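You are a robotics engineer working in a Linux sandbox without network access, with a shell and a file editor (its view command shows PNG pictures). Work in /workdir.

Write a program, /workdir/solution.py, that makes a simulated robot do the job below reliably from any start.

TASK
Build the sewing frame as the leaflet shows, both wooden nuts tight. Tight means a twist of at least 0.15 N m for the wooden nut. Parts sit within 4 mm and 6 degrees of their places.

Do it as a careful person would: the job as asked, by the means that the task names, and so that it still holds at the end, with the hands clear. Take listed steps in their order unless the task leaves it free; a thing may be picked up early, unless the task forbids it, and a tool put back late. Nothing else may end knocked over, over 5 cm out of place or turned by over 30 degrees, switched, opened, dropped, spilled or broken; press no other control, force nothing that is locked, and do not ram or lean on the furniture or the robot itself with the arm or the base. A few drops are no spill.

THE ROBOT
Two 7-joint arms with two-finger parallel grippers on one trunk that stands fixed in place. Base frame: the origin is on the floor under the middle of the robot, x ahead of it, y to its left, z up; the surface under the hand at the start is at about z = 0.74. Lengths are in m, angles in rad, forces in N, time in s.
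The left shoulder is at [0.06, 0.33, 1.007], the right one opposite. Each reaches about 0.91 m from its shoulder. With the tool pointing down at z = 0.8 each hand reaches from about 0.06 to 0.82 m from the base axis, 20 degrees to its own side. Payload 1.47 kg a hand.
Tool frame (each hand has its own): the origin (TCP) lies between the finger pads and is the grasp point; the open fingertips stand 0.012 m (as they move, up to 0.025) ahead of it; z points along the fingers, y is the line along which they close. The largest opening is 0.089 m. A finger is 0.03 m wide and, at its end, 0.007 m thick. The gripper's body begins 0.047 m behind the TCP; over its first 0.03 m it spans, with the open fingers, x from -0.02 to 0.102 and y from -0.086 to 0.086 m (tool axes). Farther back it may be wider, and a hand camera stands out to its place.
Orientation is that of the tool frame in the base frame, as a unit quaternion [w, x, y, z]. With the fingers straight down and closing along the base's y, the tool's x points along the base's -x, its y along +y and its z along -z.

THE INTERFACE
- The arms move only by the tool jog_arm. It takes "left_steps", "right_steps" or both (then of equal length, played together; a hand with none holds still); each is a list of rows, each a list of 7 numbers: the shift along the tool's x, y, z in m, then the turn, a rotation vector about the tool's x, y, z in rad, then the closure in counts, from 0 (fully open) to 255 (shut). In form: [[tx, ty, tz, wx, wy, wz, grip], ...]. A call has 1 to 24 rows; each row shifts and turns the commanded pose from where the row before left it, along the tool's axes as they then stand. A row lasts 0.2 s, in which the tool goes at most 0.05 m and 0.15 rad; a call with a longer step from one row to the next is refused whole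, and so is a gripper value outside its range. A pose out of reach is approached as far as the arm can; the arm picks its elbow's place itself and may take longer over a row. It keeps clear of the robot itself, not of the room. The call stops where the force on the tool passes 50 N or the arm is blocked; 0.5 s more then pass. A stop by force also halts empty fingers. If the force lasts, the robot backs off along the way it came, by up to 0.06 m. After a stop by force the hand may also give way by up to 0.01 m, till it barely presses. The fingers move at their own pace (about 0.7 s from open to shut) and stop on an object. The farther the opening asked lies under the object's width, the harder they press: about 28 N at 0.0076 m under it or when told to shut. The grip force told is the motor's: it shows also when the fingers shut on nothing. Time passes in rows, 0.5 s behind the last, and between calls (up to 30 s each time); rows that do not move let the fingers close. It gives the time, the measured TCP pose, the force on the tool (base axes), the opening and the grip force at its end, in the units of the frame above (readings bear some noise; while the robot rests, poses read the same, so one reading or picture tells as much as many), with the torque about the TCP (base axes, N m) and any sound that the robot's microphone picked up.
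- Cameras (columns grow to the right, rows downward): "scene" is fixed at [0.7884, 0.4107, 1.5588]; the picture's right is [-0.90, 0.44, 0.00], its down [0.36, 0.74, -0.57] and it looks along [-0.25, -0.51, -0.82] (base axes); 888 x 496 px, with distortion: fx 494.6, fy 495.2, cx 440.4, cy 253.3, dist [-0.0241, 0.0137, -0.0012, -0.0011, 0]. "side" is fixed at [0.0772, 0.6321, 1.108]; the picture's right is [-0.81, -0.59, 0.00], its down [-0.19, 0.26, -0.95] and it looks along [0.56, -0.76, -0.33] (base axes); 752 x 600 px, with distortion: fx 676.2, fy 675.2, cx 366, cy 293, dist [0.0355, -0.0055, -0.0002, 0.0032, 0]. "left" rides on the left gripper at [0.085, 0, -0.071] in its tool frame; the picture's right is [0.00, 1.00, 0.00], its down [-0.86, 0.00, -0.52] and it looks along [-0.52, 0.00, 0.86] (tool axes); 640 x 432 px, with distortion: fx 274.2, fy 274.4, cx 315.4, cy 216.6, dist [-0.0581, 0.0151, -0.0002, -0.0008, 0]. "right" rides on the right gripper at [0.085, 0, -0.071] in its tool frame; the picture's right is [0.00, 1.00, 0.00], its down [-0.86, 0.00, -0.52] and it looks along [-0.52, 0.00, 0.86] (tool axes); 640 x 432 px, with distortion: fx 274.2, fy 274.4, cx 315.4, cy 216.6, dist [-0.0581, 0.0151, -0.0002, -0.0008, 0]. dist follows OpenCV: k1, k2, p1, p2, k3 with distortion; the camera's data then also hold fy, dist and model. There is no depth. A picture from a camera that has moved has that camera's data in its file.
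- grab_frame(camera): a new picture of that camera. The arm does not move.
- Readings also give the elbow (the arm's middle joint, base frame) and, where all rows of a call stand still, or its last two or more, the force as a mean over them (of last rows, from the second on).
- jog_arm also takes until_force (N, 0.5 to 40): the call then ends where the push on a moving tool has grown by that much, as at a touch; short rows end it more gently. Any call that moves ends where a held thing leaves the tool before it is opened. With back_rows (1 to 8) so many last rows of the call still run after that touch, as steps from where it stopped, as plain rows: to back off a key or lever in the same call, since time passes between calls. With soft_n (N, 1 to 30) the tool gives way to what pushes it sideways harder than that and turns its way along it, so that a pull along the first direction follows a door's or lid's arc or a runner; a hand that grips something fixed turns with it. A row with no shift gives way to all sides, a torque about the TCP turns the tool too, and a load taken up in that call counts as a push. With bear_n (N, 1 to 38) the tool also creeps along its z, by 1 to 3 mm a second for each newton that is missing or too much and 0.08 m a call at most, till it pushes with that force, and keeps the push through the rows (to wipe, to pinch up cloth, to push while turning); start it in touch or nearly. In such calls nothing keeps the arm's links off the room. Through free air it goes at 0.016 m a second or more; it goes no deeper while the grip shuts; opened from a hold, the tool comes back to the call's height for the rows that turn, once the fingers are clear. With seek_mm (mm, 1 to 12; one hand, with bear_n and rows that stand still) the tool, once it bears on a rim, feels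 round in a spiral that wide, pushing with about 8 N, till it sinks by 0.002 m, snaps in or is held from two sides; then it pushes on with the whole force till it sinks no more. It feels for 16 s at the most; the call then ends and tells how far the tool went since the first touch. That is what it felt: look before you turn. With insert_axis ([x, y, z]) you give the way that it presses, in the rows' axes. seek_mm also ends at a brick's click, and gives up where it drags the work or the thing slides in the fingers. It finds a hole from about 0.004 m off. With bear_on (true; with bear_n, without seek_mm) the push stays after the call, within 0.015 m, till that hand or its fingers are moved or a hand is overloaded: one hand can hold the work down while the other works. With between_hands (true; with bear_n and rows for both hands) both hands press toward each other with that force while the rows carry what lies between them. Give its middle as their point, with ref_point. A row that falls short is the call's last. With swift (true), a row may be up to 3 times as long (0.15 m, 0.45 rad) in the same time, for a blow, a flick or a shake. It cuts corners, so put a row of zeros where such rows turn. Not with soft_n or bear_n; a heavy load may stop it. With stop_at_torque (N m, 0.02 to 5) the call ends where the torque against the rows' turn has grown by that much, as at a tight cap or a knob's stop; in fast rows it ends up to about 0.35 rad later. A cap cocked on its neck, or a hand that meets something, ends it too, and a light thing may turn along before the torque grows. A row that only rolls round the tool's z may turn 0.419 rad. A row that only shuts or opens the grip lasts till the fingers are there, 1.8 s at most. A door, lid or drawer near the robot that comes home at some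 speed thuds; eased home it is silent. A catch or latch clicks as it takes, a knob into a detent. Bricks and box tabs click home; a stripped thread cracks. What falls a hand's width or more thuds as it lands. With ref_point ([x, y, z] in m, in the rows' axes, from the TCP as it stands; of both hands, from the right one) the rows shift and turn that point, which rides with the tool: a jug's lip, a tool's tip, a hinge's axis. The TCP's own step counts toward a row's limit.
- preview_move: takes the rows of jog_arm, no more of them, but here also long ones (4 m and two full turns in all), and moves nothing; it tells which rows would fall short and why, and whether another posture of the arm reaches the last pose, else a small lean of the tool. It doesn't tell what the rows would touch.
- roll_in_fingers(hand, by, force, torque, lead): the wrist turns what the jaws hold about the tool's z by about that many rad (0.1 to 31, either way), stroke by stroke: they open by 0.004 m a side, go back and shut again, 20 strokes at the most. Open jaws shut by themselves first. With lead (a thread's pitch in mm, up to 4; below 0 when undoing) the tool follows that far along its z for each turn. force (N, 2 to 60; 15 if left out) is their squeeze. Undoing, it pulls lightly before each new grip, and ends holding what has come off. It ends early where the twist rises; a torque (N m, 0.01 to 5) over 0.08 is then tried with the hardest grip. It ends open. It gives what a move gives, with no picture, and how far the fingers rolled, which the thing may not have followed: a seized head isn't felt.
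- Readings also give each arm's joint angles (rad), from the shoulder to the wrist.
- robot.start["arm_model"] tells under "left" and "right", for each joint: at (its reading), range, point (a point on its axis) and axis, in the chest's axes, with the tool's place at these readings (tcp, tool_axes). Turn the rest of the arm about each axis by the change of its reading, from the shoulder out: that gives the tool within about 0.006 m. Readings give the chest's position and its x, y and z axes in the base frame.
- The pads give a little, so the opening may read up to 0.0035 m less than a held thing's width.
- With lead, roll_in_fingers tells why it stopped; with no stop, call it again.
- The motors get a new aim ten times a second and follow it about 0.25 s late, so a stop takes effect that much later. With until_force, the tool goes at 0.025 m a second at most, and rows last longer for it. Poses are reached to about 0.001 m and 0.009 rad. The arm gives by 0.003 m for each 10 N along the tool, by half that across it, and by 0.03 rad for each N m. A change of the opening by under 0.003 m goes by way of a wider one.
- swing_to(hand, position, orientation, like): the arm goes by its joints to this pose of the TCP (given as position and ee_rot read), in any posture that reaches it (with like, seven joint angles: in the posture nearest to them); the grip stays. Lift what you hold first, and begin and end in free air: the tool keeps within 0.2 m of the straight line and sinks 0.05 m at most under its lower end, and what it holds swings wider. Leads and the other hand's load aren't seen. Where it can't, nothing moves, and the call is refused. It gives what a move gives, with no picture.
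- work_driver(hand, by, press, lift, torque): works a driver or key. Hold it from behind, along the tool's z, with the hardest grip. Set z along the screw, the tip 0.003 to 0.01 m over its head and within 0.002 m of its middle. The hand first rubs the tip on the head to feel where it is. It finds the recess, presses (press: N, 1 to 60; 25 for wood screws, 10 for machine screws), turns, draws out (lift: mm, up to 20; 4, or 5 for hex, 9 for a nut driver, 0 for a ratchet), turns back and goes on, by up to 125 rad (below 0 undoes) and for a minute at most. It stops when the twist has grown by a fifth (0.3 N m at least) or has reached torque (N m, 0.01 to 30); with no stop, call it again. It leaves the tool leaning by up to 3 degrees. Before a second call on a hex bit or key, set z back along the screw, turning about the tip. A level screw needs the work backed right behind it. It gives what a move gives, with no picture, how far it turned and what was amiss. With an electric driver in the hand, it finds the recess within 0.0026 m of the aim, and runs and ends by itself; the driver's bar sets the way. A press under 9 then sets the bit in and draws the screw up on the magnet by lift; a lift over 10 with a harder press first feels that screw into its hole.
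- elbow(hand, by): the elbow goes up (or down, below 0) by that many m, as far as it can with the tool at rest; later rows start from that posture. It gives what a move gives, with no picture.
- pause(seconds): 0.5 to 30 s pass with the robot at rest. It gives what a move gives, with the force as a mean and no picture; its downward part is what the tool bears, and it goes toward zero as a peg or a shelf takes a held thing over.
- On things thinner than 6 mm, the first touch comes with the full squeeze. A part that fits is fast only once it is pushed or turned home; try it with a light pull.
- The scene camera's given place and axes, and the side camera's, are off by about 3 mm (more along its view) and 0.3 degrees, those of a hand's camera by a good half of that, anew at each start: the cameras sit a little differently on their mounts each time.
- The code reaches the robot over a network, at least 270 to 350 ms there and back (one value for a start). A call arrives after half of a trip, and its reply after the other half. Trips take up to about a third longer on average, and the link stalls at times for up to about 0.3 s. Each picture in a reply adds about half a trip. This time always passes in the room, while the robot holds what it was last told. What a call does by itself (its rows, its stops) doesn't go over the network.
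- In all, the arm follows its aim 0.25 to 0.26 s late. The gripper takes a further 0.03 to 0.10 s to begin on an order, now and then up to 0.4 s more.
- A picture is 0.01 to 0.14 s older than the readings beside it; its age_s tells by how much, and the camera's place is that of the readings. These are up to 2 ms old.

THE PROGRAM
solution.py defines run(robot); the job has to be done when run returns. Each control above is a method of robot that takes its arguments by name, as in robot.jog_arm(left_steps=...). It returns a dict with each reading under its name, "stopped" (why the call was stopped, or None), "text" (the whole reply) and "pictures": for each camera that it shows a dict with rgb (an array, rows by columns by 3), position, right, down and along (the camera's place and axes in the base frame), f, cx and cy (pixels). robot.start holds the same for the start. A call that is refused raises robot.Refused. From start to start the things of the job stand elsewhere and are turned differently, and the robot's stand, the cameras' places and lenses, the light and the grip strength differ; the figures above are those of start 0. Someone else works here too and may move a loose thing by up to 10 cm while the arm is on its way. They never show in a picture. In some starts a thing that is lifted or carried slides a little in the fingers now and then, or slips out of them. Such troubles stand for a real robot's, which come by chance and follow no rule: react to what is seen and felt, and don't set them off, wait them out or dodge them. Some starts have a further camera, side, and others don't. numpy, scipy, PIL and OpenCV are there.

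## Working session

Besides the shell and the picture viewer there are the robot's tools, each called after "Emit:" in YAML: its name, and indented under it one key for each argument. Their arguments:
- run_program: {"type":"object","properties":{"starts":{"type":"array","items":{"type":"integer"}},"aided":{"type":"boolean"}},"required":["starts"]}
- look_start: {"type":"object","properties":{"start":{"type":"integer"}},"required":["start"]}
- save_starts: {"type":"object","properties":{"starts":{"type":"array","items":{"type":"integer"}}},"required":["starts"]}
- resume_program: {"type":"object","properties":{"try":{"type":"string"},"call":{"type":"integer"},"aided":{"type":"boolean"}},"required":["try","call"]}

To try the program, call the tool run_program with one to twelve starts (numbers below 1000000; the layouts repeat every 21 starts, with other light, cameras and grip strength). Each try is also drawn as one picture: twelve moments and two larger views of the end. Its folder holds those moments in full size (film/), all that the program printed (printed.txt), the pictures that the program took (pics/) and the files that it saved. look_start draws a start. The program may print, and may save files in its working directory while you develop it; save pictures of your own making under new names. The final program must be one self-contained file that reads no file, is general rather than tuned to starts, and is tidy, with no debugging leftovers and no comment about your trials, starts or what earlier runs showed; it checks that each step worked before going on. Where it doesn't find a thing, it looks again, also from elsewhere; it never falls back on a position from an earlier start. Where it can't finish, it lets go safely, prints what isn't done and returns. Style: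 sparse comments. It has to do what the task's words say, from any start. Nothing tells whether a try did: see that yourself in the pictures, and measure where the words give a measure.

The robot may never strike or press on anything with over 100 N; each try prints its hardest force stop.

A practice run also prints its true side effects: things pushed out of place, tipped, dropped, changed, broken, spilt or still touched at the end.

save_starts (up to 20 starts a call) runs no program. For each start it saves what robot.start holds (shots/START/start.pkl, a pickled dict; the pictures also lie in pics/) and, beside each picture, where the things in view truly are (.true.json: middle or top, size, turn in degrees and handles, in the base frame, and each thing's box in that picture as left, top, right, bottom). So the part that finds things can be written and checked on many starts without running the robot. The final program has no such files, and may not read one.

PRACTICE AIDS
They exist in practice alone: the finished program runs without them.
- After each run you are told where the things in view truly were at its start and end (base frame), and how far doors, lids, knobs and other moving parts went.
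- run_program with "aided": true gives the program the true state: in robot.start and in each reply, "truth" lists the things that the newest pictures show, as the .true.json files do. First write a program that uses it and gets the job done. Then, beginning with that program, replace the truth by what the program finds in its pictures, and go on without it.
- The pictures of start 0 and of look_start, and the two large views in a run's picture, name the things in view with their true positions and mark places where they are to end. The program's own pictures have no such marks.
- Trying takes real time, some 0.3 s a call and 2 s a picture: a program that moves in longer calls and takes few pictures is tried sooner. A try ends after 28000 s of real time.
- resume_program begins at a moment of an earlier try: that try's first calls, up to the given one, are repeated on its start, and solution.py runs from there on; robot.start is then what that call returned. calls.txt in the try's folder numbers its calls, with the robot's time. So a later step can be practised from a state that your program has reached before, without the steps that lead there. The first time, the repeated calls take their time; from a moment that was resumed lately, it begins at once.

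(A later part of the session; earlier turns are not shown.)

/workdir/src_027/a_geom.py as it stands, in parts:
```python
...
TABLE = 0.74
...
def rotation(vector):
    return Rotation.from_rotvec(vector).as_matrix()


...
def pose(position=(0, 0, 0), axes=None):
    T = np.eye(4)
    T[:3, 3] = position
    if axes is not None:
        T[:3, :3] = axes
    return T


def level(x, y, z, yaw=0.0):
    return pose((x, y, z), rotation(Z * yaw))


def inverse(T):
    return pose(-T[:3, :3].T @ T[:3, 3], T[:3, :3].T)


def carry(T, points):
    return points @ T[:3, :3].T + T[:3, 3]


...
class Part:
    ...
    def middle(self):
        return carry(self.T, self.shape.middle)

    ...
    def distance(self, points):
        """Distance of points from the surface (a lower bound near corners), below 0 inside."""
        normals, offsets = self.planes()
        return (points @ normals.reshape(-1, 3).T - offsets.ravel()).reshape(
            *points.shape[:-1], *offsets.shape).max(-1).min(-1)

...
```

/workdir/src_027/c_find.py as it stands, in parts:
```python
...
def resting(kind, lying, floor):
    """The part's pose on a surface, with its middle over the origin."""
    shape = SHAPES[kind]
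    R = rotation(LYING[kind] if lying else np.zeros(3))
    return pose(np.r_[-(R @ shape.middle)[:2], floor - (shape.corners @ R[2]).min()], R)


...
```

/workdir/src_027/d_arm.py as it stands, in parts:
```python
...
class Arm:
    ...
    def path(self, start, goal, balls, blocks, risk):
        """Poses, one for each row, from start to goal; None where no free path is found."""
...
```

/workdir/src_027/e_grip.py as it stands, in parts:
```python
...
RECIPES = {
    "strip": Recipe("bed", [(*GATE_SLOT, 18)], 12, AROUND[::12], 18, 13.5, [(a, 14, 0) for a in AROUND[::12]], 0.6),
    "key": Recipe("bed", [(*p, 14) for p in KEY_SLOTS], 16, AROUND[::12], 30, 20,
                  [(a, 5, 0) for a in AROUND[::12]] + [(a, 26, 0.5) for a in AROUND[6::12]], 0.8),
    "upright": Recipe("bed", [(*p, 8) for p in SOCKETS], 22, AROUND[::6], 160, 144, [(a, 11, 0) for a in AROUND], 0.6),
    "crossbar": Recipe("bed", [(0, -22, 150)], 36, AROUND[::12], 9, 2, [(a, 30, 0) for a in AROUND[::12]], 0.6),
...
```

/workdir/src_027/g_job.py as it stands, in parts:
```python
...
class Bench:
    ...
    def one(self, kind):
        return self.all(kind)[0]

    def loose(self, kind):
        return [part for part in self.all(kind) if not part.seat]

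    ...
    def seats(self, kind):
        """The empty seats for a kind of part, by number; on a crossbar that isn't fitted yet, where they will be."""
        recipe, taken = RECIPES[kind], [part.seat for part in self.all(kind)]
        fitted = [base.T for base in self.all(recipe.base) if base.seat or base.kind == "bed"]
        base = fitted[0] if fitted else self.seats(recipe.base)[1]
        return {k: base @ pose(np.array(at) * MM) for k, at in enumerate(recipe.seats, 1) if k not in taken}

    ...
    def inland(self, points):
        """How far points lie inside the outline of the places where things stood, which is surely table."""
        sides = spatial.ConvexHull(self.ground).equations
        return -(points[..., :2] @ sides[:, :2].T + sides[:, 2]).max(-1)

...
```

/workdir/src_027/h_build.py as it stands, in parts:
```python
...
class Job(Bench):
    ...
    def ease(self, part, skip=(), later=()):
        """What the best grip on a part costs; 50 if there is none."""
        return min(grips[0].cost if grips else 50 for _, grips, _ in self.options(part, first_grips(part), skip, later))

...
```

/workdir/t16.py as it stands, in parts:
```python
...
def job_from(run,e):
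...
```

Emit:
run_program:
  starts: [100,101,102,103,104,105,106,107,108,109,110,111]

```text
start 100: the program ran to its end; ended at 968 s after 342 calls; force stops 0; side effects: none; picture: runs/027_start100/film.png
truly, at the start (base frame, m): frame bed middle [0.603, -0.005, 0.755], turned -89.0 degrees; upright middle [0.707, 0.266, 0.828], turned -140.0 degrees; upright middle [0.63, 0.249, 0.828], turned 94.0 degrees; crossbar middle [0.485, -0.04, 0.748], turned -93.0 degrees; gate strip middle [0.417, -0.073, 0.751], turned -88.0 degrees; sewing key middle [0.435, -0.236, 0.777], turned -91.0 degrees; cord peg middle [0.732, -0.061, 0.763], turned 21.0 degrees; sewing key middle [0.479, -0.236, 0.777], turned -91.0 degrees; cord peg middle [0.73, -0.157, 0.763], turned -128.0 degrees; sewing key middle [0.523, -0.237, 0.777], turned -91.0 degrees; cord peg middle [0.725, 0.046, 0.763], turned -175.0 degrees; wooden nut middle [0.433, 0.154, 0.747], turned -9.0 degrees; wooden nut middle [0.501, 0.184, 0.747], turned -137.0 degrees; peg block middle [0.545, -0.237, 0.757], turned -91.0 degrees; miniature book middle [0.585, 0.315, 0.749], turned -87.0 degrees; upright block middle [0.645, 0.185, 0.755], turned -90.0 degrees
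truly, at the end (base frame, m): frame bed middle [0.603, -0.005, 0.755], turned -89.0 degrees; upright middle [0.579, 0.11, 0.836], turned -179.0 degrees; upright middle [0.583, -0.12, 0.836], turned 89.0 degrees; crossbar middle [0.581, -0.005, 0.898], turned -89.0 degrees; gate strip middle [0.558, -0.006, 0.769], turned -89.0 degrees; sewing key middle [0.593, -0.005, 0.773], turned -89.0 degrees; cord peg middle [0.58, 0.05, 0.903], turned 67.0 degrees; sewing key middle [0.592, 0.05, 0.773], turned -89.0 degrees; cord peg middle [0.581, -0.06, 0.903], turned -111.0 degrees; sewing key middle [0.594, -0.061, 0.773], turned -89.0 degrees; cord peg middle [0.58, -0.005, 0.903], turned -174.0 degrees; wooden nut middle [0.583, -0.12, 0.913], turned -31.0 degrees; wooden nut middle [0.579, 0.11, 0.913], turned -162.0 degrees; peg block middle [0.546, -0.237, 0.757], turned -91.0 degrees; brown mailer right inner wall middle [0.535, 0.419, 0.741], turned to -0.0 degrees (shut 90.0, open 0.0); endpaper sheet middle [0.01, -0.615, 1.06]
truly, parts that move: brown mailer right front ear turns from 90 (shut) to 0 (open) degrees: -0 at the start, -0 to -0 on the way, -0 at the end; brown mailer right inner wall turns from 90 (shut) to 0 (open) degrees: -0 at the start, -0 to -0 on the way, -0 at the end; brown mailer right wall top turns from 90 (shut) to 0 (open) degrees: -0 at the start, -0 to -0 on the way, -0 at the end; cover of the sketches book turns from 0 (shut) to 178 (open) degrees: -0 at the start, -0 to -0 on the way, -0 at the end; cover of the day book book turns from 0 (shut) to 178 (open) degrees: -0 at the start, -0 to -0 on the way, -0 at the end; brown mailer right lid wing turns from 90 (shut) to 0 (open) degrees: 0 at the start, 0 to 0 on the way, 0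 at the end
The sewing frame is built.

start 101: the program ran to its end; ended at 955 s after 347 calls; force stops 0; side effects: none; picture: runs/027_start101/film.png
truly, at the start (base frame, m): frame bed middle [0.511, -0.012, 0.755], turned -92.0 degrees; upright middle [0.643, 0.282, 0.828], turned 34.0 degrees; upright middle [0.643, 0.089, 0.828], turned -16.0 degrees; crossbar middle [0.395, 0.055, 0.748], turned -92.0 degrees; gate strip middle [0.33, -0.009, 0.751], turned 104.0 degrees; sewing key middle [0.401, -0.254, 0.777], turned -82.0 degrees; cord peg middle [0.693, -0.291, 0.763], turned 8.0 degrees; sewing key middle [0.445, -0.248, 0.777], turned -82.0 degrees; cord peg middle [0.612, -0.128, 0.763], turned 61.0 degrees; sewing key middle [0.488, -0.242, 0.777], turned -82.0 degrees; cord peg middle [0.322, -0.149, 0.763], turned -163.0 degrees; wooden nut middle [0.331, 0.156, 0.747], turned 121.0 degrees; wooden nut middle [0.322, 0.288, 0.747], turned 148.0 degrees; peg block middle [0.51, -0.239, 0.757], turned -82.0 degrees; upright block middle [0.545, 0.185, 0.755], turned -90.0 degrees; miniature book middle [0.485, 0.315, 0.749], turned -87.0 degrees
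truly, at the end (base frame, m): frame bed middle [0.511, -0.012, 0.755], turned -92.0 degrees; upright middle [0.494, 0.103, 0.836], turned -4.0 degrees; upright middle [0.486, -0.126, 0.836], turned -4.0 degrees; crossbar middle [0.489, -0.011, 0.898], turned -92.0 degrees; gate strip middle [0.466, -0.011, 0.769], turned 88.0 degrees; sewing key middle [0.501, -0.012, 0.773], turned -92.0 degrees; cord peg middle [0.487, -0.066, 0.903], turned 20.0 degrees; sewing key middle [0.504, 0.043, 0.773], turned -92.0 degrees; cord peg middle [0.489, -0.012, 0.903], turned 60.0 degrees; sewing key middle [0.5, -0.067, 0.773], turned -92.0 degrees; cord peg middle [0.491, 0.043, 0.903], turned 165.0 degrees; wooden nut middle [0.486, -0.126, 0.913], turned 58.0 degrees; wooden nut middle [0.494, 0.103, 0.913], turned 102.0 degrees; miniature book middle [0.485, 0.315, 0.749], turned -87.0 degrees; brown mailer right inner wall middle [0.435, 0.419, 0.741], turned to -0.0 degrees (shut 90.0, open 0.0); peg block middle [0.51, -0.239, 0.757], turned -82.0 degrees
truly, parts that move: brown mailer right inner wall turns from 90 (shut) to 0 (open) degrees: -0 at the start, -0 to -0 on the way, -0 at the end; brown mailer right wall top turns from 90 (shut) to 0 (open) degrees: -0 at the start, -0 to -0 on the way, -0 at the end; brown mailer right lid wing turns from 90 (shut) to 0 (open) degrees: 0 at the start, 0 to 0 on the way, 0 at the end; brown mailer right front ear turns from 90 (shut) to 0 (open) degrees: -0 at the start, -0 to -0 on the way, -0 at the end
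The sewing frame is built.

start 102: the program ran to its end; ended at 994 s after 353 calls; force stops 0; side effects: none; picture: runs/027_start102/film.png
truly, at the start (base frame, m): frame bed middle [0.643, -0.088, 0.755], turned -102.0 degrees; upright middle [0.453, 0.214, 0.828], turned 11.0 degrees; upright middle [0.471, 0.111, 0.828], turned -165.0 degrees; crossbar middle [0.484, -0.073, 0.748], turned -92.0 degrees; gate strip middle [0.421, -0.061, 0.751], turned -97.0 degrees; sewing key middle [0.498, -0.303, 0.777], turned -89.0 degrees; cord peg middle [0.8, -0.363, 0.763], turned -41.0 degrees; sewing key middle [0.542, -0.302, 0.777], turned -89.0 degrees; cord peg middle [0.515, -0.363, 0.763], turned 49.0 degrees; sewing key middle [0.586, -0.301, 0.777], turned -89.0 degrees; cord peg middle [0.495, -0.238, 0.763], turned -125.0 degrees; wooden nut middle [0.691, 0.253, 0.747], turned 12.0 degrees; wooden nut middle [0.519, 0.172, 0.747], turned -137.0 degrees; upright block middle [0.645, 0.135, 0.755], turned -90.0 degrees; miniature book middle [0.585, 0.265, 0.749], turned -87.0 degrees; brown mailer right inner wall middle [0.535, 0.369, 0.741], turned to -0.0 degrees (shut 90.0, open 0.0)
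truly, at the end (base frame, m): frame bed middle [0.643, -0.088, 0.755], turned -102.0 degrees; upright middle [0.645, 0.029, 0.836], turned -14.0 degrees; upright middle [0.599, -0.197, 0.836], turned 166.0 degrees; crossbar middle [0.621, -0.084, 0.898], turned -101.0 degrees; gate strip middle [0.6, -0.079, 0.769], turned -102.0 degrees; sewing key middle [0.634, -0.087, 0.773], turned -101.0 degrees; cord peg middle [0.622, -0.084, 0.903], turned -39.0 degrees; sewing key middle [0.644, -0.032, 0.773], turned -102.0 degrees; cord peg middle [0.611, -0.138, 0.903], turned 37.0 degrees; sewing key middle [0.623, -0.141, 0.773], turned -102.0 degrees; cord peg middle [0.632, -0.03, 0.903], turned -137.0 degrees; wooden nut middle [0.645, 0.029, 0.913], turned -51.0 degrees; wooden nut middle [0.599, -0.197, 0.913], turned -176.0 degrees; brown mailer right front ear middle [0.456, 0.443, 0.741], turned to -0.0 degrees (shut 90.0, open 0.0); brown mailer right inner wall middle [0.535, 0.369, 0.741], turned to -0.0 degrees (shut 90.0, open 0.0); brown mailer right wall top middle [0.535, 0.4, 0.741], turned to -0.0 degrees (shut 90.0, open 0.0)
truly, parts that move: brown mailer right inner wall turns from 90 (shut) to 0 (open) degrees: -0 at the start, -0 to -0 on the way, -0 at the end; brown mailer right front ear turns from 90 (shut) to 0 (open) degrees: -0 at the start, -0 to -0 on the way, -0 at the end; brown mailer right wall top turns from 90 (shut) to 0 (open) degrees: -0 at the start, -0 to -0 on the way, -0 at the end; brown mailer right lid wing turns from 90 (shut) to 0 (open) degrees: 0 at the start, 0 to 0 on the way, 0 at the end; cover of the sketches book turns from 0 (shut) to 178 (open) degrees: -0 at the start, -0 to -0 on the way, -0 at the end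; cover of the day book book turns from 0 (shut) to 178 (open) degrees: -0 at the start, -0 to -0 on the way, -0 at the end
The sewing frame is built.

start 103: the program ran to its end; ended at 1302 s after 515 calls; force stops 0; side effects: none; picture: runs/027_start103/film.png
truly, at the start (base frame, m): frame bed middle [0.692, -0.061, 0.755], turned -90.0 degrees; upright middle [0.797, -0.065, 0.828], turned -72.0 degrees; upright middle [0.584, 0.104, 0.828], turned -110.0 degrees; crossbar middle [0.583, -0.097, 0.748], turned -87.0 degrees; gate strip middle [0.469, -0.163, 0.751], turned -92.0 degrees; sewing key middle [0.532, -0.348, 0.777], turned -82.0 degrees; cord peg middle [0.695, -0.239, 0.763], turned -171.0 degrees; sewing key middle [0.576, -0.342, 0.777], turned -82.0 degrees; cord peg middle [0.792, -0.131, 0.763], turned 22.0 degrees; sewing key middle [0.619, -0.336, 0.777], turned -82.0 degrees; cord peg middle [0.63, -0.247, 0.763], turned 85.0 degrees; wooden nut middle [0.525, 0.132, 0.747], turned 166.0 degrees; wooden nut middle [0.541, 0.293, 0.747], turned 162.0 degrees; peg block middle [0.641, -0.333, 0.757], turned -82.0 degrees; miniature book middle [0.635, 0.265, 0.749], turned -87.0 degrees; upright block middle [0.695, 0.135, 0.755], turned -90.0 degrees
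truly, at the end (base frame, m): frame bed middle [0.692, -0.061, 0.755], turned -90.0 degrees; upright middle [0.67, -0.176, 0.836], turned -92.0 degrees; upright middle [0.669, 0.054, 0.836], turned -92.0 degrees; crossbar middle [0.669, -0.061, 0.898], turned -90.0 degrees; gate strip middle [0.646, -0.062, 0.769], turned -90.0 degrees; sewing key middle [0.682, -0.062, 0.773], turned -90.0 degrees; cord peg middle [0.67, -0.117, 0.903], turned -170.0 degrees; sewing key middle [0.682, -0.007, 0.773], turned -88.0 degrees; cord peg middle [0.669, -0.062, 0.903], turned 98.0 degrees; sewing key middle [0.682, -0.116, 0.773], turned -88.0 degrees; cord peg middle [0.669, -0.007, 0.903], turned 85.0 degrees; wooden nut middle [0.67, -0.176, 0.913], turned 149.0 degrees; wooden nut middle [0.669, 0.054, 0.913], turned 146.0 degrees; brown mailer right front ear middle [0.506, 0.442, 0.741], turned to -0.0 degrees (shut 90.0, open 0.0); endpaper sheet middle [0.06, -0.665, 1.06]; brown mailer right inner wall middle [0.585, 0.369, 0.741], turned to -0.0 degrees (shut 90.0, open 0.0)
truly, parts that move: brown mailer right front ear turns from 90 (shut) to 0 (open) degrees: -0 at the start, -0 to -0 on the way, -0 at the end; brown mailer right inner wall turns from 90 (shut) to 0 (open) degrees: -0 at the start, -0 to -0 on the way, -0 at the end; brown mailer right wall top turns from 90 (shut) to 0 (open) degrees: -0 at the start, -0 to -0 on the way, -0 at the end; brown mailer right lid wing turns from 90 (shut) to 0 (open) degrees: 0 at the start, 0 to 0 on the way, 0 at the end; cover of the sketches book turns from 0 (shut) to 178 (open) degrees: -0 at the start, -0 to -0 on the way, -0 at the end; cover of the day book book turns from 0 (shut) to 178 (open) degrees: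 -0 at the start, -0 to -0 on the way, -0 at the end
Trouble: the upright slipped out.
Trouble: the crossbar slipped out.
The sewing frame is built.

start 104: the program ran to its end; ended at 963 s after 340 calls; force stops 0; side effects: none; picture: runs/027_start104/film.png
truly, at the start (base frame, m): frame bed middle [0.522, -0.059, 0.755], turned -90.0 degrees; upright middle [0.581, 0.105, 0.768], turned -124.0 degrees; upright middle [0.423, 0.199, 0.828], turned -86.0 degrees; crossbar middle [0.394, -0.015, 0.748], turned -92.0 degrees; gate strip middle [0.32, -0.035, 0.751], turned -92.0 degrees; sewing key middle [0.332, -0.246, 0.777], turned -90.0 degrees; cord peg middle [0.635, -0.117, 0.763], turned -46.0 degrees; sewing key middle [0.376, -0.245, 0.777], turned -90.0 degrees; cord peg middle [0.316, -0.169, 0.763], turned -100.0 degrees; sewing key middle [0.42, -0.245, 0.777], turned -90.0 degrees; cord peg middle [0.38, -0.323, 0.763], turned -81.0 degrees; wooden nut middle [0.375, 0.269, 0.747], turned 67.0 degrees; wooden nut middle [0.653, 0.146, 0.747], turned -10.0 degrees; peg block middle [0.442, -0.245, 0.757], turned -90.0 degrees; upright block middle [0.543, 0.172, 0.755], turned -89.0 degrees; miniature book middle [0.485, 0.315, 0.749], turned -87.0 degrees
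truly, at the end (base frame, m): frame bed middle [0.522, -0.059, 0.755], turned -90.0 degrees; upright middle [0.501, -0.174, 0.836], turned 178.0 degrees; upright middle [0.5, 0.056, 0.836], turned -92.0 degrees; crossbar middle [0.501, -0.059, 0.898], turned -90.0 degrees; gate strip middle [0.478, -0.059, 0.769], turned -90.0 degrees; sewing key middle [0.512, -0.059, 0.773], turned -90.0 degrees; cord peg middle [0.501, -0.058, 0.903], turned -46.0 degrees; sewing key middle [0.512, -0.004, 0.773], turned -90.0 degrees; cord peg middle [0.501, -0.004, 0.903], turned -100.0 degrees; sewing key middle [0.512, -0.114, 0.773], turned -88.0 degrees; cord peg middle [0.501, -0.113, 0.903], turned -80.0 degrees; wooden nut middle [0.5, 0.056, 0.913], turned 43.0 degrees; wooden nut middle [0.501, -0.174, 0.913], turned 1.0 degrees; peg block middle [0.442, -0.245, 0.757], turned -90.0 degrees; miniature book middle [0.485, 0.315, 0.749], turned -87.0 degrees; brown mailer right inner wall middle [0.435, 0.419, 0.741], turned to -0.0 degrees (shut 90.0, open 0.0)
truly, parts that move: brown mailer right inner wall turns from 90 (shut) to 0 (open) degrees: -0 at the start, -0 to -0 on the way, -0 at the end; cover of the sketches book turns from 0 (shut) to 178 (open) degrees: -0 at the start, -0 to -0 on the way, -0 at the end; brown mailer right wall top turns from 90 (shut) to 0 (open) degrees: -0 at the start, -0 to -0 on the way, -0 at the end; cover of the day book book turns from 0 (shut) to 178 (open) degrees: -0 at the start, -0 to -0 on the way, -0 at the end
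The sewing frame is built.

start 105: the program ran to its end; ended at 1056 s after 414 calls; force stops 0; side effects: none; picture: runs/027_start105/film.png
truly, at the start (base frame, m): frame bed middle [0.61, -0.02, 0.755], turned -89.0 degrees; upright middle [0.752, -0.016, 0.828], turned -149.0 degrees; upright middle [0.779, 0.228, 0.828], turned 9.0 degrees; crossbar middle [0.493, -0.023, 0.748], turned -88.0 degrees; gate strip middle [0.421, 0.046, 0.751], turned 93.0 degrees; sewing key middle [0.443, -0.25, 0.777], turned -84.0 degrees; cord peg middle [0.731, -0.083, 0.763], turned -124.0 degrees; sewing key middle [0.487, -0.245, 0.777], turned -84.0 degrees; cord peg middle [0.569, -0.325, 0.763], turned -122.0 degrees; sewing key middle [0.53, -0.241, 0.777], turned -84.0 degrees; cord peg middle [0.588, -0.202, 0.77], turned 84.0 degrees; wooden nut middle [0.474, 0.167, 0.747], turned -144.0 degrees; wooden nut middle [0.46, 0.244, 0.747], turned 35.0 degrees; peg block middle [0.552, -0.238, 0.757], turned -84.0 degrees; miniature book middle [0.585, 0.315, 0.749], turned -87.0 degrees; upright block middle [0.645, 0.185, 0.755], turned -90.0 degrees
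truly, at the end (base frame, m): frame bed middle [0.61, -0.019, 0.755], turned -89.0 degrees; upright middle [0.59, -0.135, 0.836], turned 178.0 degrees; upright middle [0.587, 0.095, 0.836], turned -2.0 degrees; crossbar middle [0.589, -0.02, 0.898], turned -89.0 degrees; gate strip middle [0.566, -0.02, 0.769], turned 91.0 degrees; sewing key middle [0.6, -0.019, 0.773], turned -89.0 degrees; cord peg middle [0.587, 0.035, 0.903], turned -18.0 degrees; sewing key middle [0.599, 0.036, 0.773], turned -89.0 degrees; cord peg middle [0.589, -0.019, 0.903], turned -121.0 degrees; sewing key middle [0.602, -0.074, 0.773], turned -89.0 degrees; cord peg middle [0.59, -0.075, 0.903], turned 86.0 degrees; wooden nut middle [0.59, -0.135, 0.913], turned -149.0 degrees; wooden nut middle [0.587, 0.095, 0.913], turned 8.0 degrees; peg block middle [0.552, -0.239, 0.757], turned -84.0 degrees; brown mailer right front ear middle [0.456, 0.493, 0.741], turned to -0.0 degrees (shut 90.0, open 0.0); brown mailer right inner wall middle [0.535, 0.419, 0.741], turned to -0.0 degrees (shut 90.0, open 0.0)
truly, parts that move: brown mailer right front ear turns from 90 (shut) to 0 (open) degrees: -0 at the start, -0 to -0 on the way, -0 at the end; brown mailer right inner wall turns from 90 (shut) to 0 (open) degrees: -0 at the start, -0 to -0 on the way, -0 at the end; cover of the sketches book turns from 0 (shut) to 178 (open) degrees: -0 at the start, -0 to -0 on the way, -0 at the end; cover of the day book book turns from 0 (shut) to 178 (open) degrees: -0 at the start, -0 to -0 on the way, -0 at the end; brown mailer right wall top turns from 90 (shut) to 0 (open) degrees: -0 at the start, -0 to -0 on the way, -0 at the end
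The sewing frame is built.

start 106: the program ran to its end; ended at 1021 s after 373 calls; force stops 0; side effects: none; picture: runs/027_start106/film.png
truly, at the start (base frame, m): frame bed middle [0.64, -0.071, 0.755], turned -96.0 degrees; upright middle [0.494, 0.227, 0.828], turned 176.0 degrees; upright middle [0.646, 0.201, 0.828], turned -25.0 degrees; crossbar middle [0.504, -0.081, 0.748], turned -86.0 degrees; gate strip middle [0.448, -0.153, 0.751], turned -85.0 degrees; sewing key middle [0.475, -0.29, 0.777], turned -90.0 degrees; cord peg middle [0.667, -0.26, 0.771], turned -174.0 degrees; sewing key middle [0.519, -0.29, 0.777], turned -90.0 degrees; cord peg middle [0.655, -0.363, 0.763], turned 81.0 degrees; sewing key middle [0.563, -0.29, 0.777], turned -90.0 degrees; cord peg middle [0.512, -0.245, 0.763], turned 48.0 degrees; wooden nut middle [0.48, 0.139, 0.747], turned 175.0 degrees; wooden nut middle [0.432, -0.004, 0.747], turned 132.0 degrees; peg block middle [0.585, -0.29, 0.757], turned -90.0 degrees; upright block middle [0.645, 0.135, 0.755], turned -90.0 degrees; cover of the sketches book middle [0.308, -0.665, 0.771], turned to -0.0 degrees (shut 0.0, open 178.0)
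truly, at the end (base frame, m): frame bed middle [0.64, -0.071, 0.755], turned -96.0 degrees; upright middle [0.607, -0.183, 0.836], turned 172.0 degrees; upright middle [0.629, 0.046, 0.836], turned -7.0 degrees; crossbar middle [0.618, -0.069, 0.898], turned -96.0 degrees; gate strip middle [0.595, -0.066, 0.769], turned -96.0 degrees; sewing key middle [0.635, -0.015, 0.773], turned -97.0 degrees; cord peg middle [0.624, -0.014, 0.903], turned -167.0 degrees; sewing key middle [0.63, -0.07, 0.773], turned -96.0 degrees; cord peg middle [0.618, -0.069, 0.903], turned 75.0 degrees; sewing key middle [0.624, -0.124, 0.773], turned -96.0 degrees; cord peg middle [0.612, -0.124, 0.903], turned 41.0 degrees; wooden nut middle [0.629, 0.046, 0.913], turned 145.0 degrees; wooden nut middle [0.607, -0.183, 0.913], turned 99.0 degrees; brown mailer right inner wall middle [0.535, 0.369, 0.741], turned to -0.0 degrees (shut 90.0, open 0.0); peg block middle [0.585, -0.29, 0.757], turned -90.0 degrees; miniature book middle [0.585, 0.265, 0.749], turned -87.0 degrees
truly, parts that move: cover of the sketches book turns from 0 (shut) to 178 (open) degrees: -0 at the start, -0 to -0 on the way, -0 at the end; brown mailer right front ear turns from 90 (shut) to 0 (open) degrees: -0 at the start, -0 to -0 on the way, -0 at the end; brown mailer right inner wall turns from 90 (shut) to 0 (open) degrees: -0 at the start, -0 to -0 on the way, -0 at the end; brown mailer right wall top turns from 90 (shut) to 0 (open) degrees: -0 at the start, -0 to -0 on the way, -0 at the end; brown mailer right lid wing turns from 90 (shut) to 0 (open) degrees: 0 at the start, 0 to 0 on the way, 0 at the end
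The sewing frame is built.

start 107: the program ran to its end; ended at 1350 s after 630 calls; force stops 0; side effects: none; picture: runs/027_start107/film.png
truly, at the start (base frame, m): frame bed middle [0.424, -0.024, 0.755], turned -88.0 degrees; upright middle [0.54, 0.049, 0.828], turned -9.0 degrees; upright middle [0.555, 0.301, 0.828], turned -103.0 degrees; crossbar middle [0.308, 0.004, 0.748], turned -89.0 degrees; gate strip middle [0.224, 0.072, 0.751], turned -80.0 degrees; sewing key middle [0.247, -0.267, 0.777], turned -86.0 degrees; cord peg middle [0.616, -0.316, 0.763], turned -75.0 degrees; sewing key middle [0.291, -0.264, 0.777], turned -86.0 degrees; cord peg middle [0.32, -0.164, 0.763], turned -98.0 degrees; sewing key middle [0.334, -0.261, 0.777], turned -86.0 degrees; cord peg middle [0.242, -0.145, 0.763], turned 143.0 degrees; wooden nut middle [0.286, 0.272, 0.747], turned 164.0 degrees; wooden nut middle [0.302, 0.183, 0.747], turned -75.0 degrees; peg block middle [0.356, -0.26, 0.757], turned -86.0 degrees; upright block middle [0.445, 0.185, 0.755], turned -90.0 degrees; miniature book middle [0.385, 0.315, 0.749], turned -87.0 degrees
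truly, at the end (base frame, m): frame bed middle [0.424, -0.023, 0.755], turned -88.0 degrees; upright middle [0.406, -0.139, 0.836], turned 0.0 degrees; upright middle [0.398, 0.091, 0.836], turned -90.0 degrees; crossbar middle [0.402, -0.025, 0.898], turned -88.0 degrees; gate strip middle [0.379, -0.025, 0.769], turned -88.0 degrees; sewing key middle [0.415, -0.024, 0.773], turned -88.0 degrees; cord peg middle [0.403, -0.08, 0.903], turned -74.0 degrees; sewing key middle [0.412, 0.031, 0.773], turned -88.0 degrees; cord peg middle [0.402, -0.024, 0.903], turned -141.0 degrees; sewing key middle [0.416, -0.078, 0.773], turned -88.0 degrees; cord peg middle [0.4, 0.03, 0.903], turned 99.0 degrees; wooden nut middle [0.398, 0.091, 0.913], turned 105.0 degrees; wooden nut middle [0.407, -0.139, 0.913], turned -118.0 degrees; peg block middle [0.356, -0.26, 0.757], turned -86.0 degrees; miniature book middle [0.385, 0.315, 0.749], turned -87.0 degrees; brown mailer right inner wall middle [0.335, 0.419, 0.741], turned to -0.0 degrees (shut 90.0, open 0.0)
truly, parts that move: brown mailer right inner wall turns from 90 (shut) to 0 (open) degrees: -0 at the start, -0 to -0 on the way, -0 at the end; cover of the sketches book turns from 0 (shut) to 178 (open) degrees: -0 at the start, -0 to -0 on the way, -0 at the end; cover of the day book book turns from 0 (shut) to 178 (open) degrees: -0 at the start, -0 to -0 on the way, -0 at the end; brown mailer right wall top turns from 90 (shut) to 0 (open) degrees: -0 at the start, -0 to -0 on the way, -0 at the end; brown mailer right lid wing turns from 90 (shut) to 0 (open) degrees: 0 at the start, 0 to 0 on the way, 0 at the end; brown mailer right back ear turns from 90 (shut) to 0 (open) degrees: 0 at the start, 0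 to 0 on the way, 0 at the end
The sewing frame is built.

start 108: the program ran to its end; ended at 1356 s after 580 calls; force stops 0; side effects: none; picture: runs/027_start108/film.png
truly, at the start (base frame, m): frame bed middle [0.715, -0.13, 0.755], turned -90.0 degrees; upright middle [0.829, -0.078, 0.828], turned 46.0 degrees; upright middle [0.588, 0.101, 0.828], turned 162.0 degrees; crossbar middle [0.614, -0.11, 0.748], turned -92.0 degrees; gate strip middle [0.53, -0.136, 0.751], turned -90.0 degrees; sewing key middle [0.575, -0.34, 0.777], turned -90.0 degrees; cord peg middle [0.554, -0.255, 0.763], turned -72.0 degrees; sewing key middle [0.619, -0.34, 0.777], turned -90.0 degrees; cord peg middle [0.544, -0.419, 0.763], turned -2.0 degrees; sewing key middle [0.663, -0.34, 0.777], turned -90.0 degrees; cord peg middle [0.582, -0.396, 0.763], turned -179.0 degrees; wooden nut middle [0.552, 0.03, 0.747], turned 124.0 degrees; wooden nut middle [0.559, 0.199, 0.747], turned 125.0 degrees; peg block middle [0.685, -0.34, 0.757], turned -90.0 degrees
truly, at the end (base frame, m): frame bed middle [0.715, -0.13, 0.755], turned -90.0 degrees; upright middle [0.693, -0.015, 0.836], turned 87.0 degrees; upright middle [0.693, -0.245, 0.836], turned 178.0 degrees; crossbar middle [0.692, -0.13, 0.898], turned -90.0 degrees; gate strip middle [0.67, -0.13, 0.769], turned -90.0 degrees; sewing key middle [0.705, -0.076, 0.773], turned 90.0 degrees; cord peg middle [0.693, -0.075, 0.903], turned -72.0 degrees; sewing key middle [0.705, -0.185, 0.773], turned -90.0 degrees; cord peg middle [0.692, -0.131, 0.903], turned 43.0 degrees; sewing key middle [0.704, -0.13, 0.773], turned -90.0 degrees; cord peg middle [0.692, -0.185, 0.903], turned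 -179.0 degrees; wooden nut middle [0.693, -0.245, 0.913], turned 102.0 degrees; wooden nut middle [0.693, -0.015, 0.913], turned 88.0 degrees; brown mailer right front ear middle [0.556, 0.392, 0.741], turned to -0.0 degrees (shut 90.0, open 0.0)
truly, parts that move: brown mailer right front ear turns from 90 (shut) to 0 (open) degrees: -0 at the start, -0 to -0 on the way, -0 at the end; brown mailer right inner wall turns from 90 (shut) to 0 (open) degrees: -0 at the start, -0 to -0 on the way, -0 at the end; brown mailer right wall top turns from 90 (shut) to 0 (open) degrees: -0 at the start, -0 to -0 on the way, -0 at the end; cover of the sketches book turns from 0 (shut) to 178 (open) degrees: -0 at the start, -0 to -0 on the way, -0 at the end; cover of the day book book turns from 0 (shut) to 178 (open) degrees: -0 at the start, -0 to -0 on the way, -0 at the end; brown mailer right outer wall turns from 90 (shut) to 0 (open) degrees: -0 at the start, -0 to -0 on the way, -0 at the end
The sewing frame is built.

start 109: the program ran to its end; ended at 1368 s after 609 calls; force stops 0; side effects: none; picture: runs/027_start109/film.png
truly, at the start (base frame, m): frame bed middle [0.616, -0.046, 0.755], turned -91.0 degrees; upright middle [0.759, -0.098, 0.828], turned -94.0 degrees; upright middle [0.758, 0.191, 0.828], turned -66.0 degrees; crossbar middle [0.497, -0.063, 0.748], turned -94.0 degrees; gate strip middle [0.447, 0.028, 0.751], turned 89.0 degrees; sewing key middle [0.427, -0.26, 0.777], turned -91.0 degrees; cord peg middle [0.417, -0.209, 0.763], turned -8.0 degrees; sewing key middle [0.471, -0.261, 0.777], turned -91.0 degrees; cord peg middle [0.764, -0.311, 0.763], turned -156.0 degrees; sewing key middle [0.515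, -0.262, 0.777], turned -91.0 degrees; cord peg middle [0.721, -0.326, 0.763], turned 57.0 degrees; wooden nut middle [0.454, 0.237, 0.747], turned -47.0 degrees; wooden nut middle [0.734, 0.069, 0.747], turned -15.0 degrees; peg block middle [0.537, -0.263, 0.757], turned -91.0 degrees; upright block middle [0.645, 0.185, 0.755], turned -90.0 degrees; cover of the sketches book middle [0.308, -0.615, 0.771], turned to -0.0 degrees (shut 0.0, open 178.0)
truly, at the end (base frame, m): frame bed middle [0.616, -0.046, 0.755], turned -91.0 degrees; upright middle [0.593, -0.161, 0.836], turned -93.0 degrees; upright middle [0.595, 0.069, 0.836], turned -93.0 degrees; crossbar middle [0.595, -0.046, 0.898], turned -90.0 degrees; gate strip middle [0.571, -0.045, 0.769], turned 89.0 degrees; sewing key middle [0.605, -0.101, 0.773], turned -91.0 degrees; cord peg middle [0.595, -0.1, 0.903], turned -9.0 degrees; sewing key middle [0.606, 0.009, 0.773], turned -90.0 degrees; cord peg middle [0.595, 0.009, 0.903], turned -51.0 degrees; sewing key middle [0.606, -0.047, 0.773], turned -91.0 degrees; cord peg middle [0.595, -0.046, 0.903], turned 57.0 degrees; wooden nut middle [0.596, 0.069, 0.913], turned -84.0 degrees; wooden nut middle [0.594, -0.161, 0.913], turned 54.0 degrees; peg block middle [0.536, -0.262, 0.757], turned -91.0 degrees; brown mailer right inner wall middle [0.535, 0.419, 0.741], turned to -0.0 degrees (shut 90.0, open 0.0); endpaper sheet middle [0.01, -0.615, 1.06]
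truly, parts that move: cover of the sketches book turns from 0 (shut) to 178 (open) degrees: -0 at the start, -0 to -0 on the way, -0 at the end; brown mailer right front ear turns from 90 (shut) to 0 (open) degrees: -0 at the start, -0 to -0 on the way, -0 at the end; brown mailer right inner wall turns from 90 (shut) to 0 (open) degrees: -0 at the start, -0 to -0 on the way, -0 at the end; cover of the day book book turns from 0 (shut) to 178 (open) degrees: -0 at the start, -0 to -0 on the way, -0 at the end; brown mailer right outer wall turns from 90 (shut) to 0 (open) degrees: -0 at the start, -0 to -0 on the way, -0 at the end
Trouble: the key slipped out.
The sewing frame is built.

start 110: the program ran to its end; ended at 953 s after 345 calls; force stops 0; side effects: none; picture: runs/027_start110/film.png
truly, at the start (base frame, m): frame bed middle [0.65, -0.09, 0.755], turned -89.0 degrees; upright middle [0.727, 0.217, 0.828], turned -80.0 degrees; upright middle [0.496, 0.222, 0.828], turned -48.0 degrees; crossbar middle [0.548, -0.08, 0.748], turned -90.0 degrees; gate strip middle [0.474, -0.14, 0.751], turned -88.0 degrees; sewing key middle [0.494, -0.321, 0.777], turned -79.0 degrees; cord peg middle [0.789, -0.105, 0.763], turned -45.0 degrees; sewing key middle [0.537, -0.313, 0.777], turned -79.0 degrees; cord peg middle [0.589, -0.382, 0.763], turned 129.0 degrees; sewing key middle [0.581, -0.305, 0.777], turned -79.0 degrees; cord peg middle [0.806, -0.229, 0.763], turned 138.0 degrees; wooden nut middle [0.564, 0.129, 0.747], turned -30.0 degrees; wooden nut middle [0.486, 0.025, 0.747], turned -41.0 degrees; upright block middle [0.695, 0.135, 0.755], turned -90.0 degrees; miniature book middle [0.635, 0.265, 0.749], turned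 -87.0 degrees; peg block middle [0.602, -0.3, 0.757], turned -79.0 degrees
truly, at the end (base frame, m): frame bed middle [0.651, -0.09, 0.755], turned -89.0 degrees; upright middle [0.626, 0.024, 0.836], turned -91.0 degrees; upright middle [0.631, -0.205, 0.836], turned -91.0 degrees; crossbar middle [0.629, -0.09, 0.898], turned -89.0 degrees; gate strip middle [0.606, -0.091, 0.769], turned -88.0 degrees; sewing key middle [0.64, -0.09, 0.773], turned -88.0 degrees; cord peg middle [0.627, -0.035, 0.903], turned -13.0 degrees; sewing key middle [0.639, -0.035, 0.773], turned -89.0 degrees; cord peg middle [0.63, -0.145, 0.903], turned 131.0 degrees; sewing key middle [0.642, -0.146, 0.773], turned -89.0 degrees; cord peg middle [0.629, -0.09, 0.903], turned -152.0 degrees; wooden nut middle [0.626, 0.024, 0.913], turned -42.0 degrees; wooden nut middle [0.632, -0.205, 0.913], turned -75.0 degrees; brown mailer right front ear middle [0.506, 0.442, 0.741], turned to -0.0 degrees (shut 90.0, open 0.0); endpaper sheet middle [0.06, -0.665, 1.06]; peg block middle [0.602, -0.3, 0.757], turned -79.0 degrees
truly, parts that move: brown mailer right front ear turns from 90 (shut) to 0 (open) degrees: -0 at the start, -0 to -0 on the way, -0 at the end; brown mailer right inner wall turns from 90 (shut) to 0 (open) degrees: -0 at the start, -0 to -0 on the way, -0 at the end; brown mailer right wall top turns from 90 (shut) to 0 (open) degrees: -0 at the start, -0 to -0 on the way, -0 at the end; cover of the day book book turns from 0 (shut) to 178 (open) degrees: -0 at the start, -0 to -0 on the way, -0 at the end; cover of the sketches book turns from 0 (shut) to 178 (open) degrees: -0 at the start, -0 to -0 on the way, -0 at the end
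The sewing frame is built.

start 111: the program ran to its end; ended at 1031 s after 372 calls; force stops 0; side effects: none; picture: runs/027_start111/film.png
truly, at the start (base frame, m): frame bed middle [0.651, -0.079, 0.755], turned -91.0 degrees; upright middle [0.51, 0.143, 0.828], turned 129.0 degrees; upright middle [0.809, 0.158, 0.828], turned -147.0 degrees; crossbar middle [0.533, -0.082, 0.748], turned -91.0 degrees; gate strip middle [0.49, -0.08, 0.751], turned -90.0 degrees; sewing key middle [0.527, -0.28, 0.777], turned -92.0 degrees; cord peg middle [0.479, -0.21, 0.763], turned 25.0 degrees; sewing key middle [0.571, -0.281, 0.777], turned -92.0 degrees; cord peg middle [0.592, -0.342, 0.763], turned -18.0 degrees; sewing key middle [0.615, -0.282, 0.777], turned -92.0 degrees; cord peg middle [0.869, -0.31, 0.763], turned 31.0 degrees; wooden nut middle [0.583, 0.194, 0.747], turned -4.0 degrees; wooden nut middle [0.528, 0.262, 0.747], turned 55.0 degrees; peg block middle [0.637, -0.283, 0.757], turned -92.0 degrees; cover of the sketches book middle [0.358, -0.665, 0.771], turned to -0.0 degrees (shut 0.0, open 178.0); notebook middle [0.356, -0.665, 0.764], turned 0.0 degrees
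truly, at the end (base frame, m): frame bed middle [0.651, -0.079, 0.755], turned -91.0 degrees; upright middle [0.627, -0.194, 0.836], turned 87.0 degrees; upright middle [0.631, 0.036, 0.836], turned 177.0 degrees; crossbar middle [0.63, -0.078, 0.898], turned -91.0 degrees; gate strip middle [0.605, -0.078, 0.769], turned -91.0 degrees; sewing key middle [0.642, -0.024, 0.773], turned -91.0 degrees; cord peg middle [0.629, -0.134, 0.903], turned 9.0 degrees; sewing key middle [0.64, -0.134, 0.773], turned -91.0 degrees; cord peg middle [0.63, -0.024, 0.903], turned -18.0 degrees; sewing key middle [0.641, -0.079, 0.773], turned -91.0 degrees; cord peg middle [0.629, -0.079, 0.903], turned 74.0 degrees; wooden nut middle [0.627, -0.193, 0.913], turned -26.0 degrees; wooden nut middle [0.63, 0.036, 0.913], turned 8.0 degrees; endpaper sheet middle [0.06, -0.665, 1.06]
truly, parts that move: cover of the sketches book turns from 0 (shut) to 178 (open) degrees: -0 at the start, -0 to -0 on the way, -0 at the end; brown mailer right front ear turns from 90 (shut) to 0 (open) degrees: -0 at the start, -0 to -0 on the way, -0 at the end; brown mailer right inner wall turns from 90 (shut) to 0 (open) degrees: -0 at the start, -0 to -0 on the way, -0 at the end; brown mailer right wall top turns from 90 (shut) to 0 (open) degrees: -0 at the start, -0 to -0 on the way, -0 at the end; cover of the day book book turns from 0 (shut) to 178 (open) degrees: -0 at the start, -0 to -0 on the way, -0 at the end
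Trouble: the nut isn't where it was.
The sewing frame is built.
```

```bash
cd /workdir; cp solution.py final_027.py; python -c "
import cv2; im=cv2.imread('runs/027_start103/film.png'); print(im.shape); cv2.imwrite('v/a.png',cv2.resize(im,None,fx=1100/im.shape[1],fy=1100/im.shape[1],interpolation=cv2.INTER_AREA))"
```

```text
(1000, 1280, 3)
```

View /workdir/v/a.png

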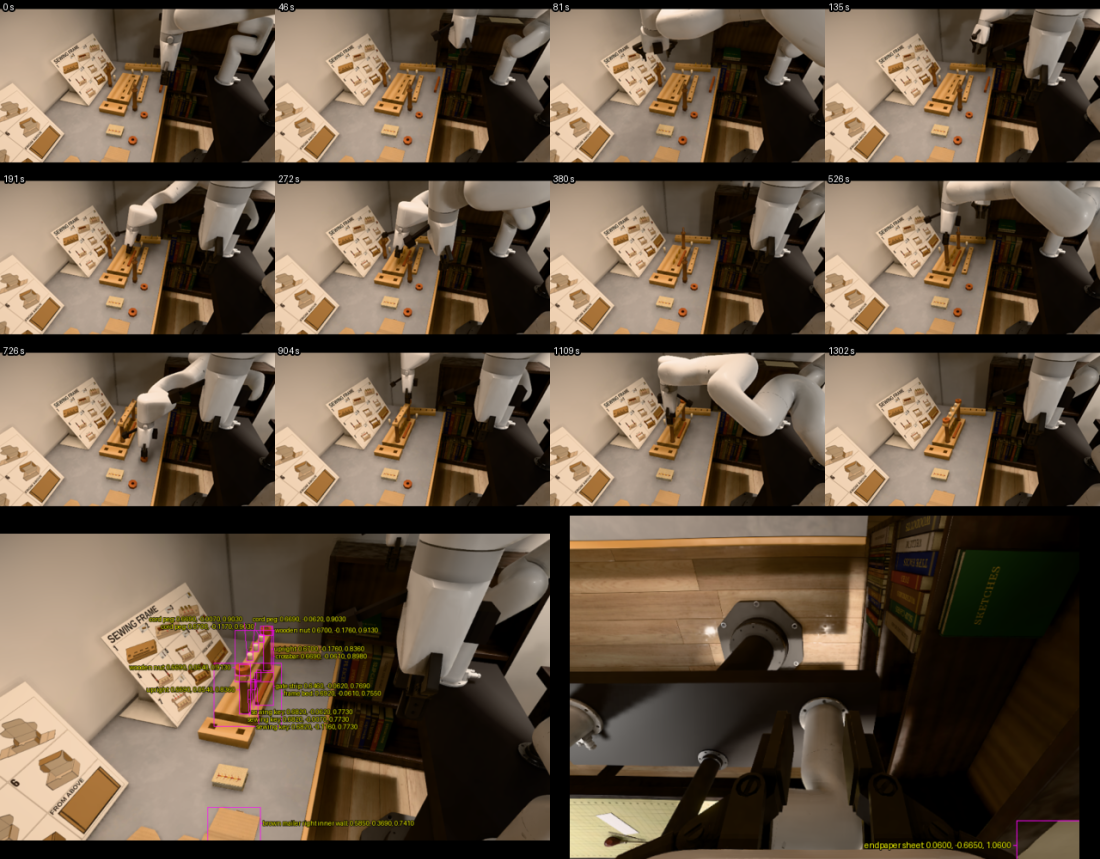

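```bash
cd /workdir; export OMP_NUM_THREADS=1 OPENBLAS_NUM_THREADS=1; nproc; cat > t30.py <<'E'
from t24 import *
from multiprocessing import Pool
RUNS=[os.path.basename(d) for d in sorted(glob.glob('runs/026*'))]
def scene(run,kind,rng):
    J,r=job_from(run,lambda r:[e for e in r.ev if e['tag']=='survey'][0]); J.ground=np.vstack([J.ground,carry(J.one('bed').T,J.one('bed').shape.corners)[:,:2]])
    for k in RECIPES:
        if k==kind: break
        for p in J.loose(k): n=list(J.seats(k))[0]; p.T=J.seats(k)[n]; p.seat=n
    return J
def sample(J,kind,rng):
    p=J.loose(kind)[rng.integers(len(J.loose(kind)))]; home=p.T.copy(); goal=list(J.seats(kind).values())[0][:3,3]
    while True:
        t=rng.uniform(0,1)**2; at=home[:3,3]*(1-t)+goal*t+rng.normal(size=3)*0.045
        if J.inland(at)<-0.05: continue
        for floor in (TABLE,TABLE+0.03):
            q=Part(kind,level(at[0],at[1],0,rng.uniform(0,6.3))@resting(kind,kind!='nut',floor))
            if kind=='peg': q.T=level(at[0],at[1],floor+0.008,rng.uniform(0,6.3))@pose(axes=rotation(Y*np.pi/2))@pose(-q.shape.middle)
            pts=carry(q.T,q.shape.edges[::3,:3]); 
            if min(o.distance(pts).min() for o in J.parts if o is not p)>-0.0005 and (floor==TABLE or any(o.distance(q.middle*[1,1,0]+Z*(TABLE+.02))<-0.003 for o in J.parts if o.kind in('bed','upright block'))):
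                return p,home,q.T
def work(a):
    run,kind=a; rng=np.random.default_rng(len(kind)+int(run[-2:])); J=scene(run,kind,rng); out=[]
    for i in range(N):
        p,home,T=sample(J,kind,rng); p.T=T; t=time.time(); c=J.ease(p); t=time.time()-t
        near=min((o for o in J.parts if o is not p and not (o.kind=='bed' and p.middle[2]>0.77)),key=lambda o:o.distance(p.middle))
        out.append((run,kind,round(c,1),(p.middle*1e3).round().tolist(),round(np.degrees(np.arctan2(T[1,2],T[0,2]))),near.kind,round(near.distance(p.middle)*1e3),(carry(inverse(J.one('bed').T),p.middle)*1e3).round()[:2].tolist(),t)); p.T=home
    return out
N=14
if __name__=='__main__':
    for kind in sys.argv[1].split(','):
        R=sum(Pool(4).map(work,[(r,kind) for r in RUNS]),[]); bad=[x for x in R if x[2]>=50]
        print(kind,len(bad),'/',len(R),'on bed',sum(x[3][2]>770 for x in bad),'/',sum(x[3][2]>770 for x in R),'time %.2f'%np.mean([x[-1] for x in R]))
        if len(sys.argv)>2:
            for x in bad: print('  ',x[0][-2:],*x[3:-1])
E
time python t30.py peg,upright,key,nut,strip
```

```text
1
peg 47 / 168 on bed 22 / 34 time 0.21
upright 1 / 168 on bed 0 / 81 time 0.53
key 32 / 168 on bed 8 / 89 time 0.11
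nut 23 / 168 on bed 12 / 30 time 0.16
strip 2 / 168 on bed 0 / 74 time 0.29
real	1m1.303s
user	1m59.120s
sys	0m0.896s
```

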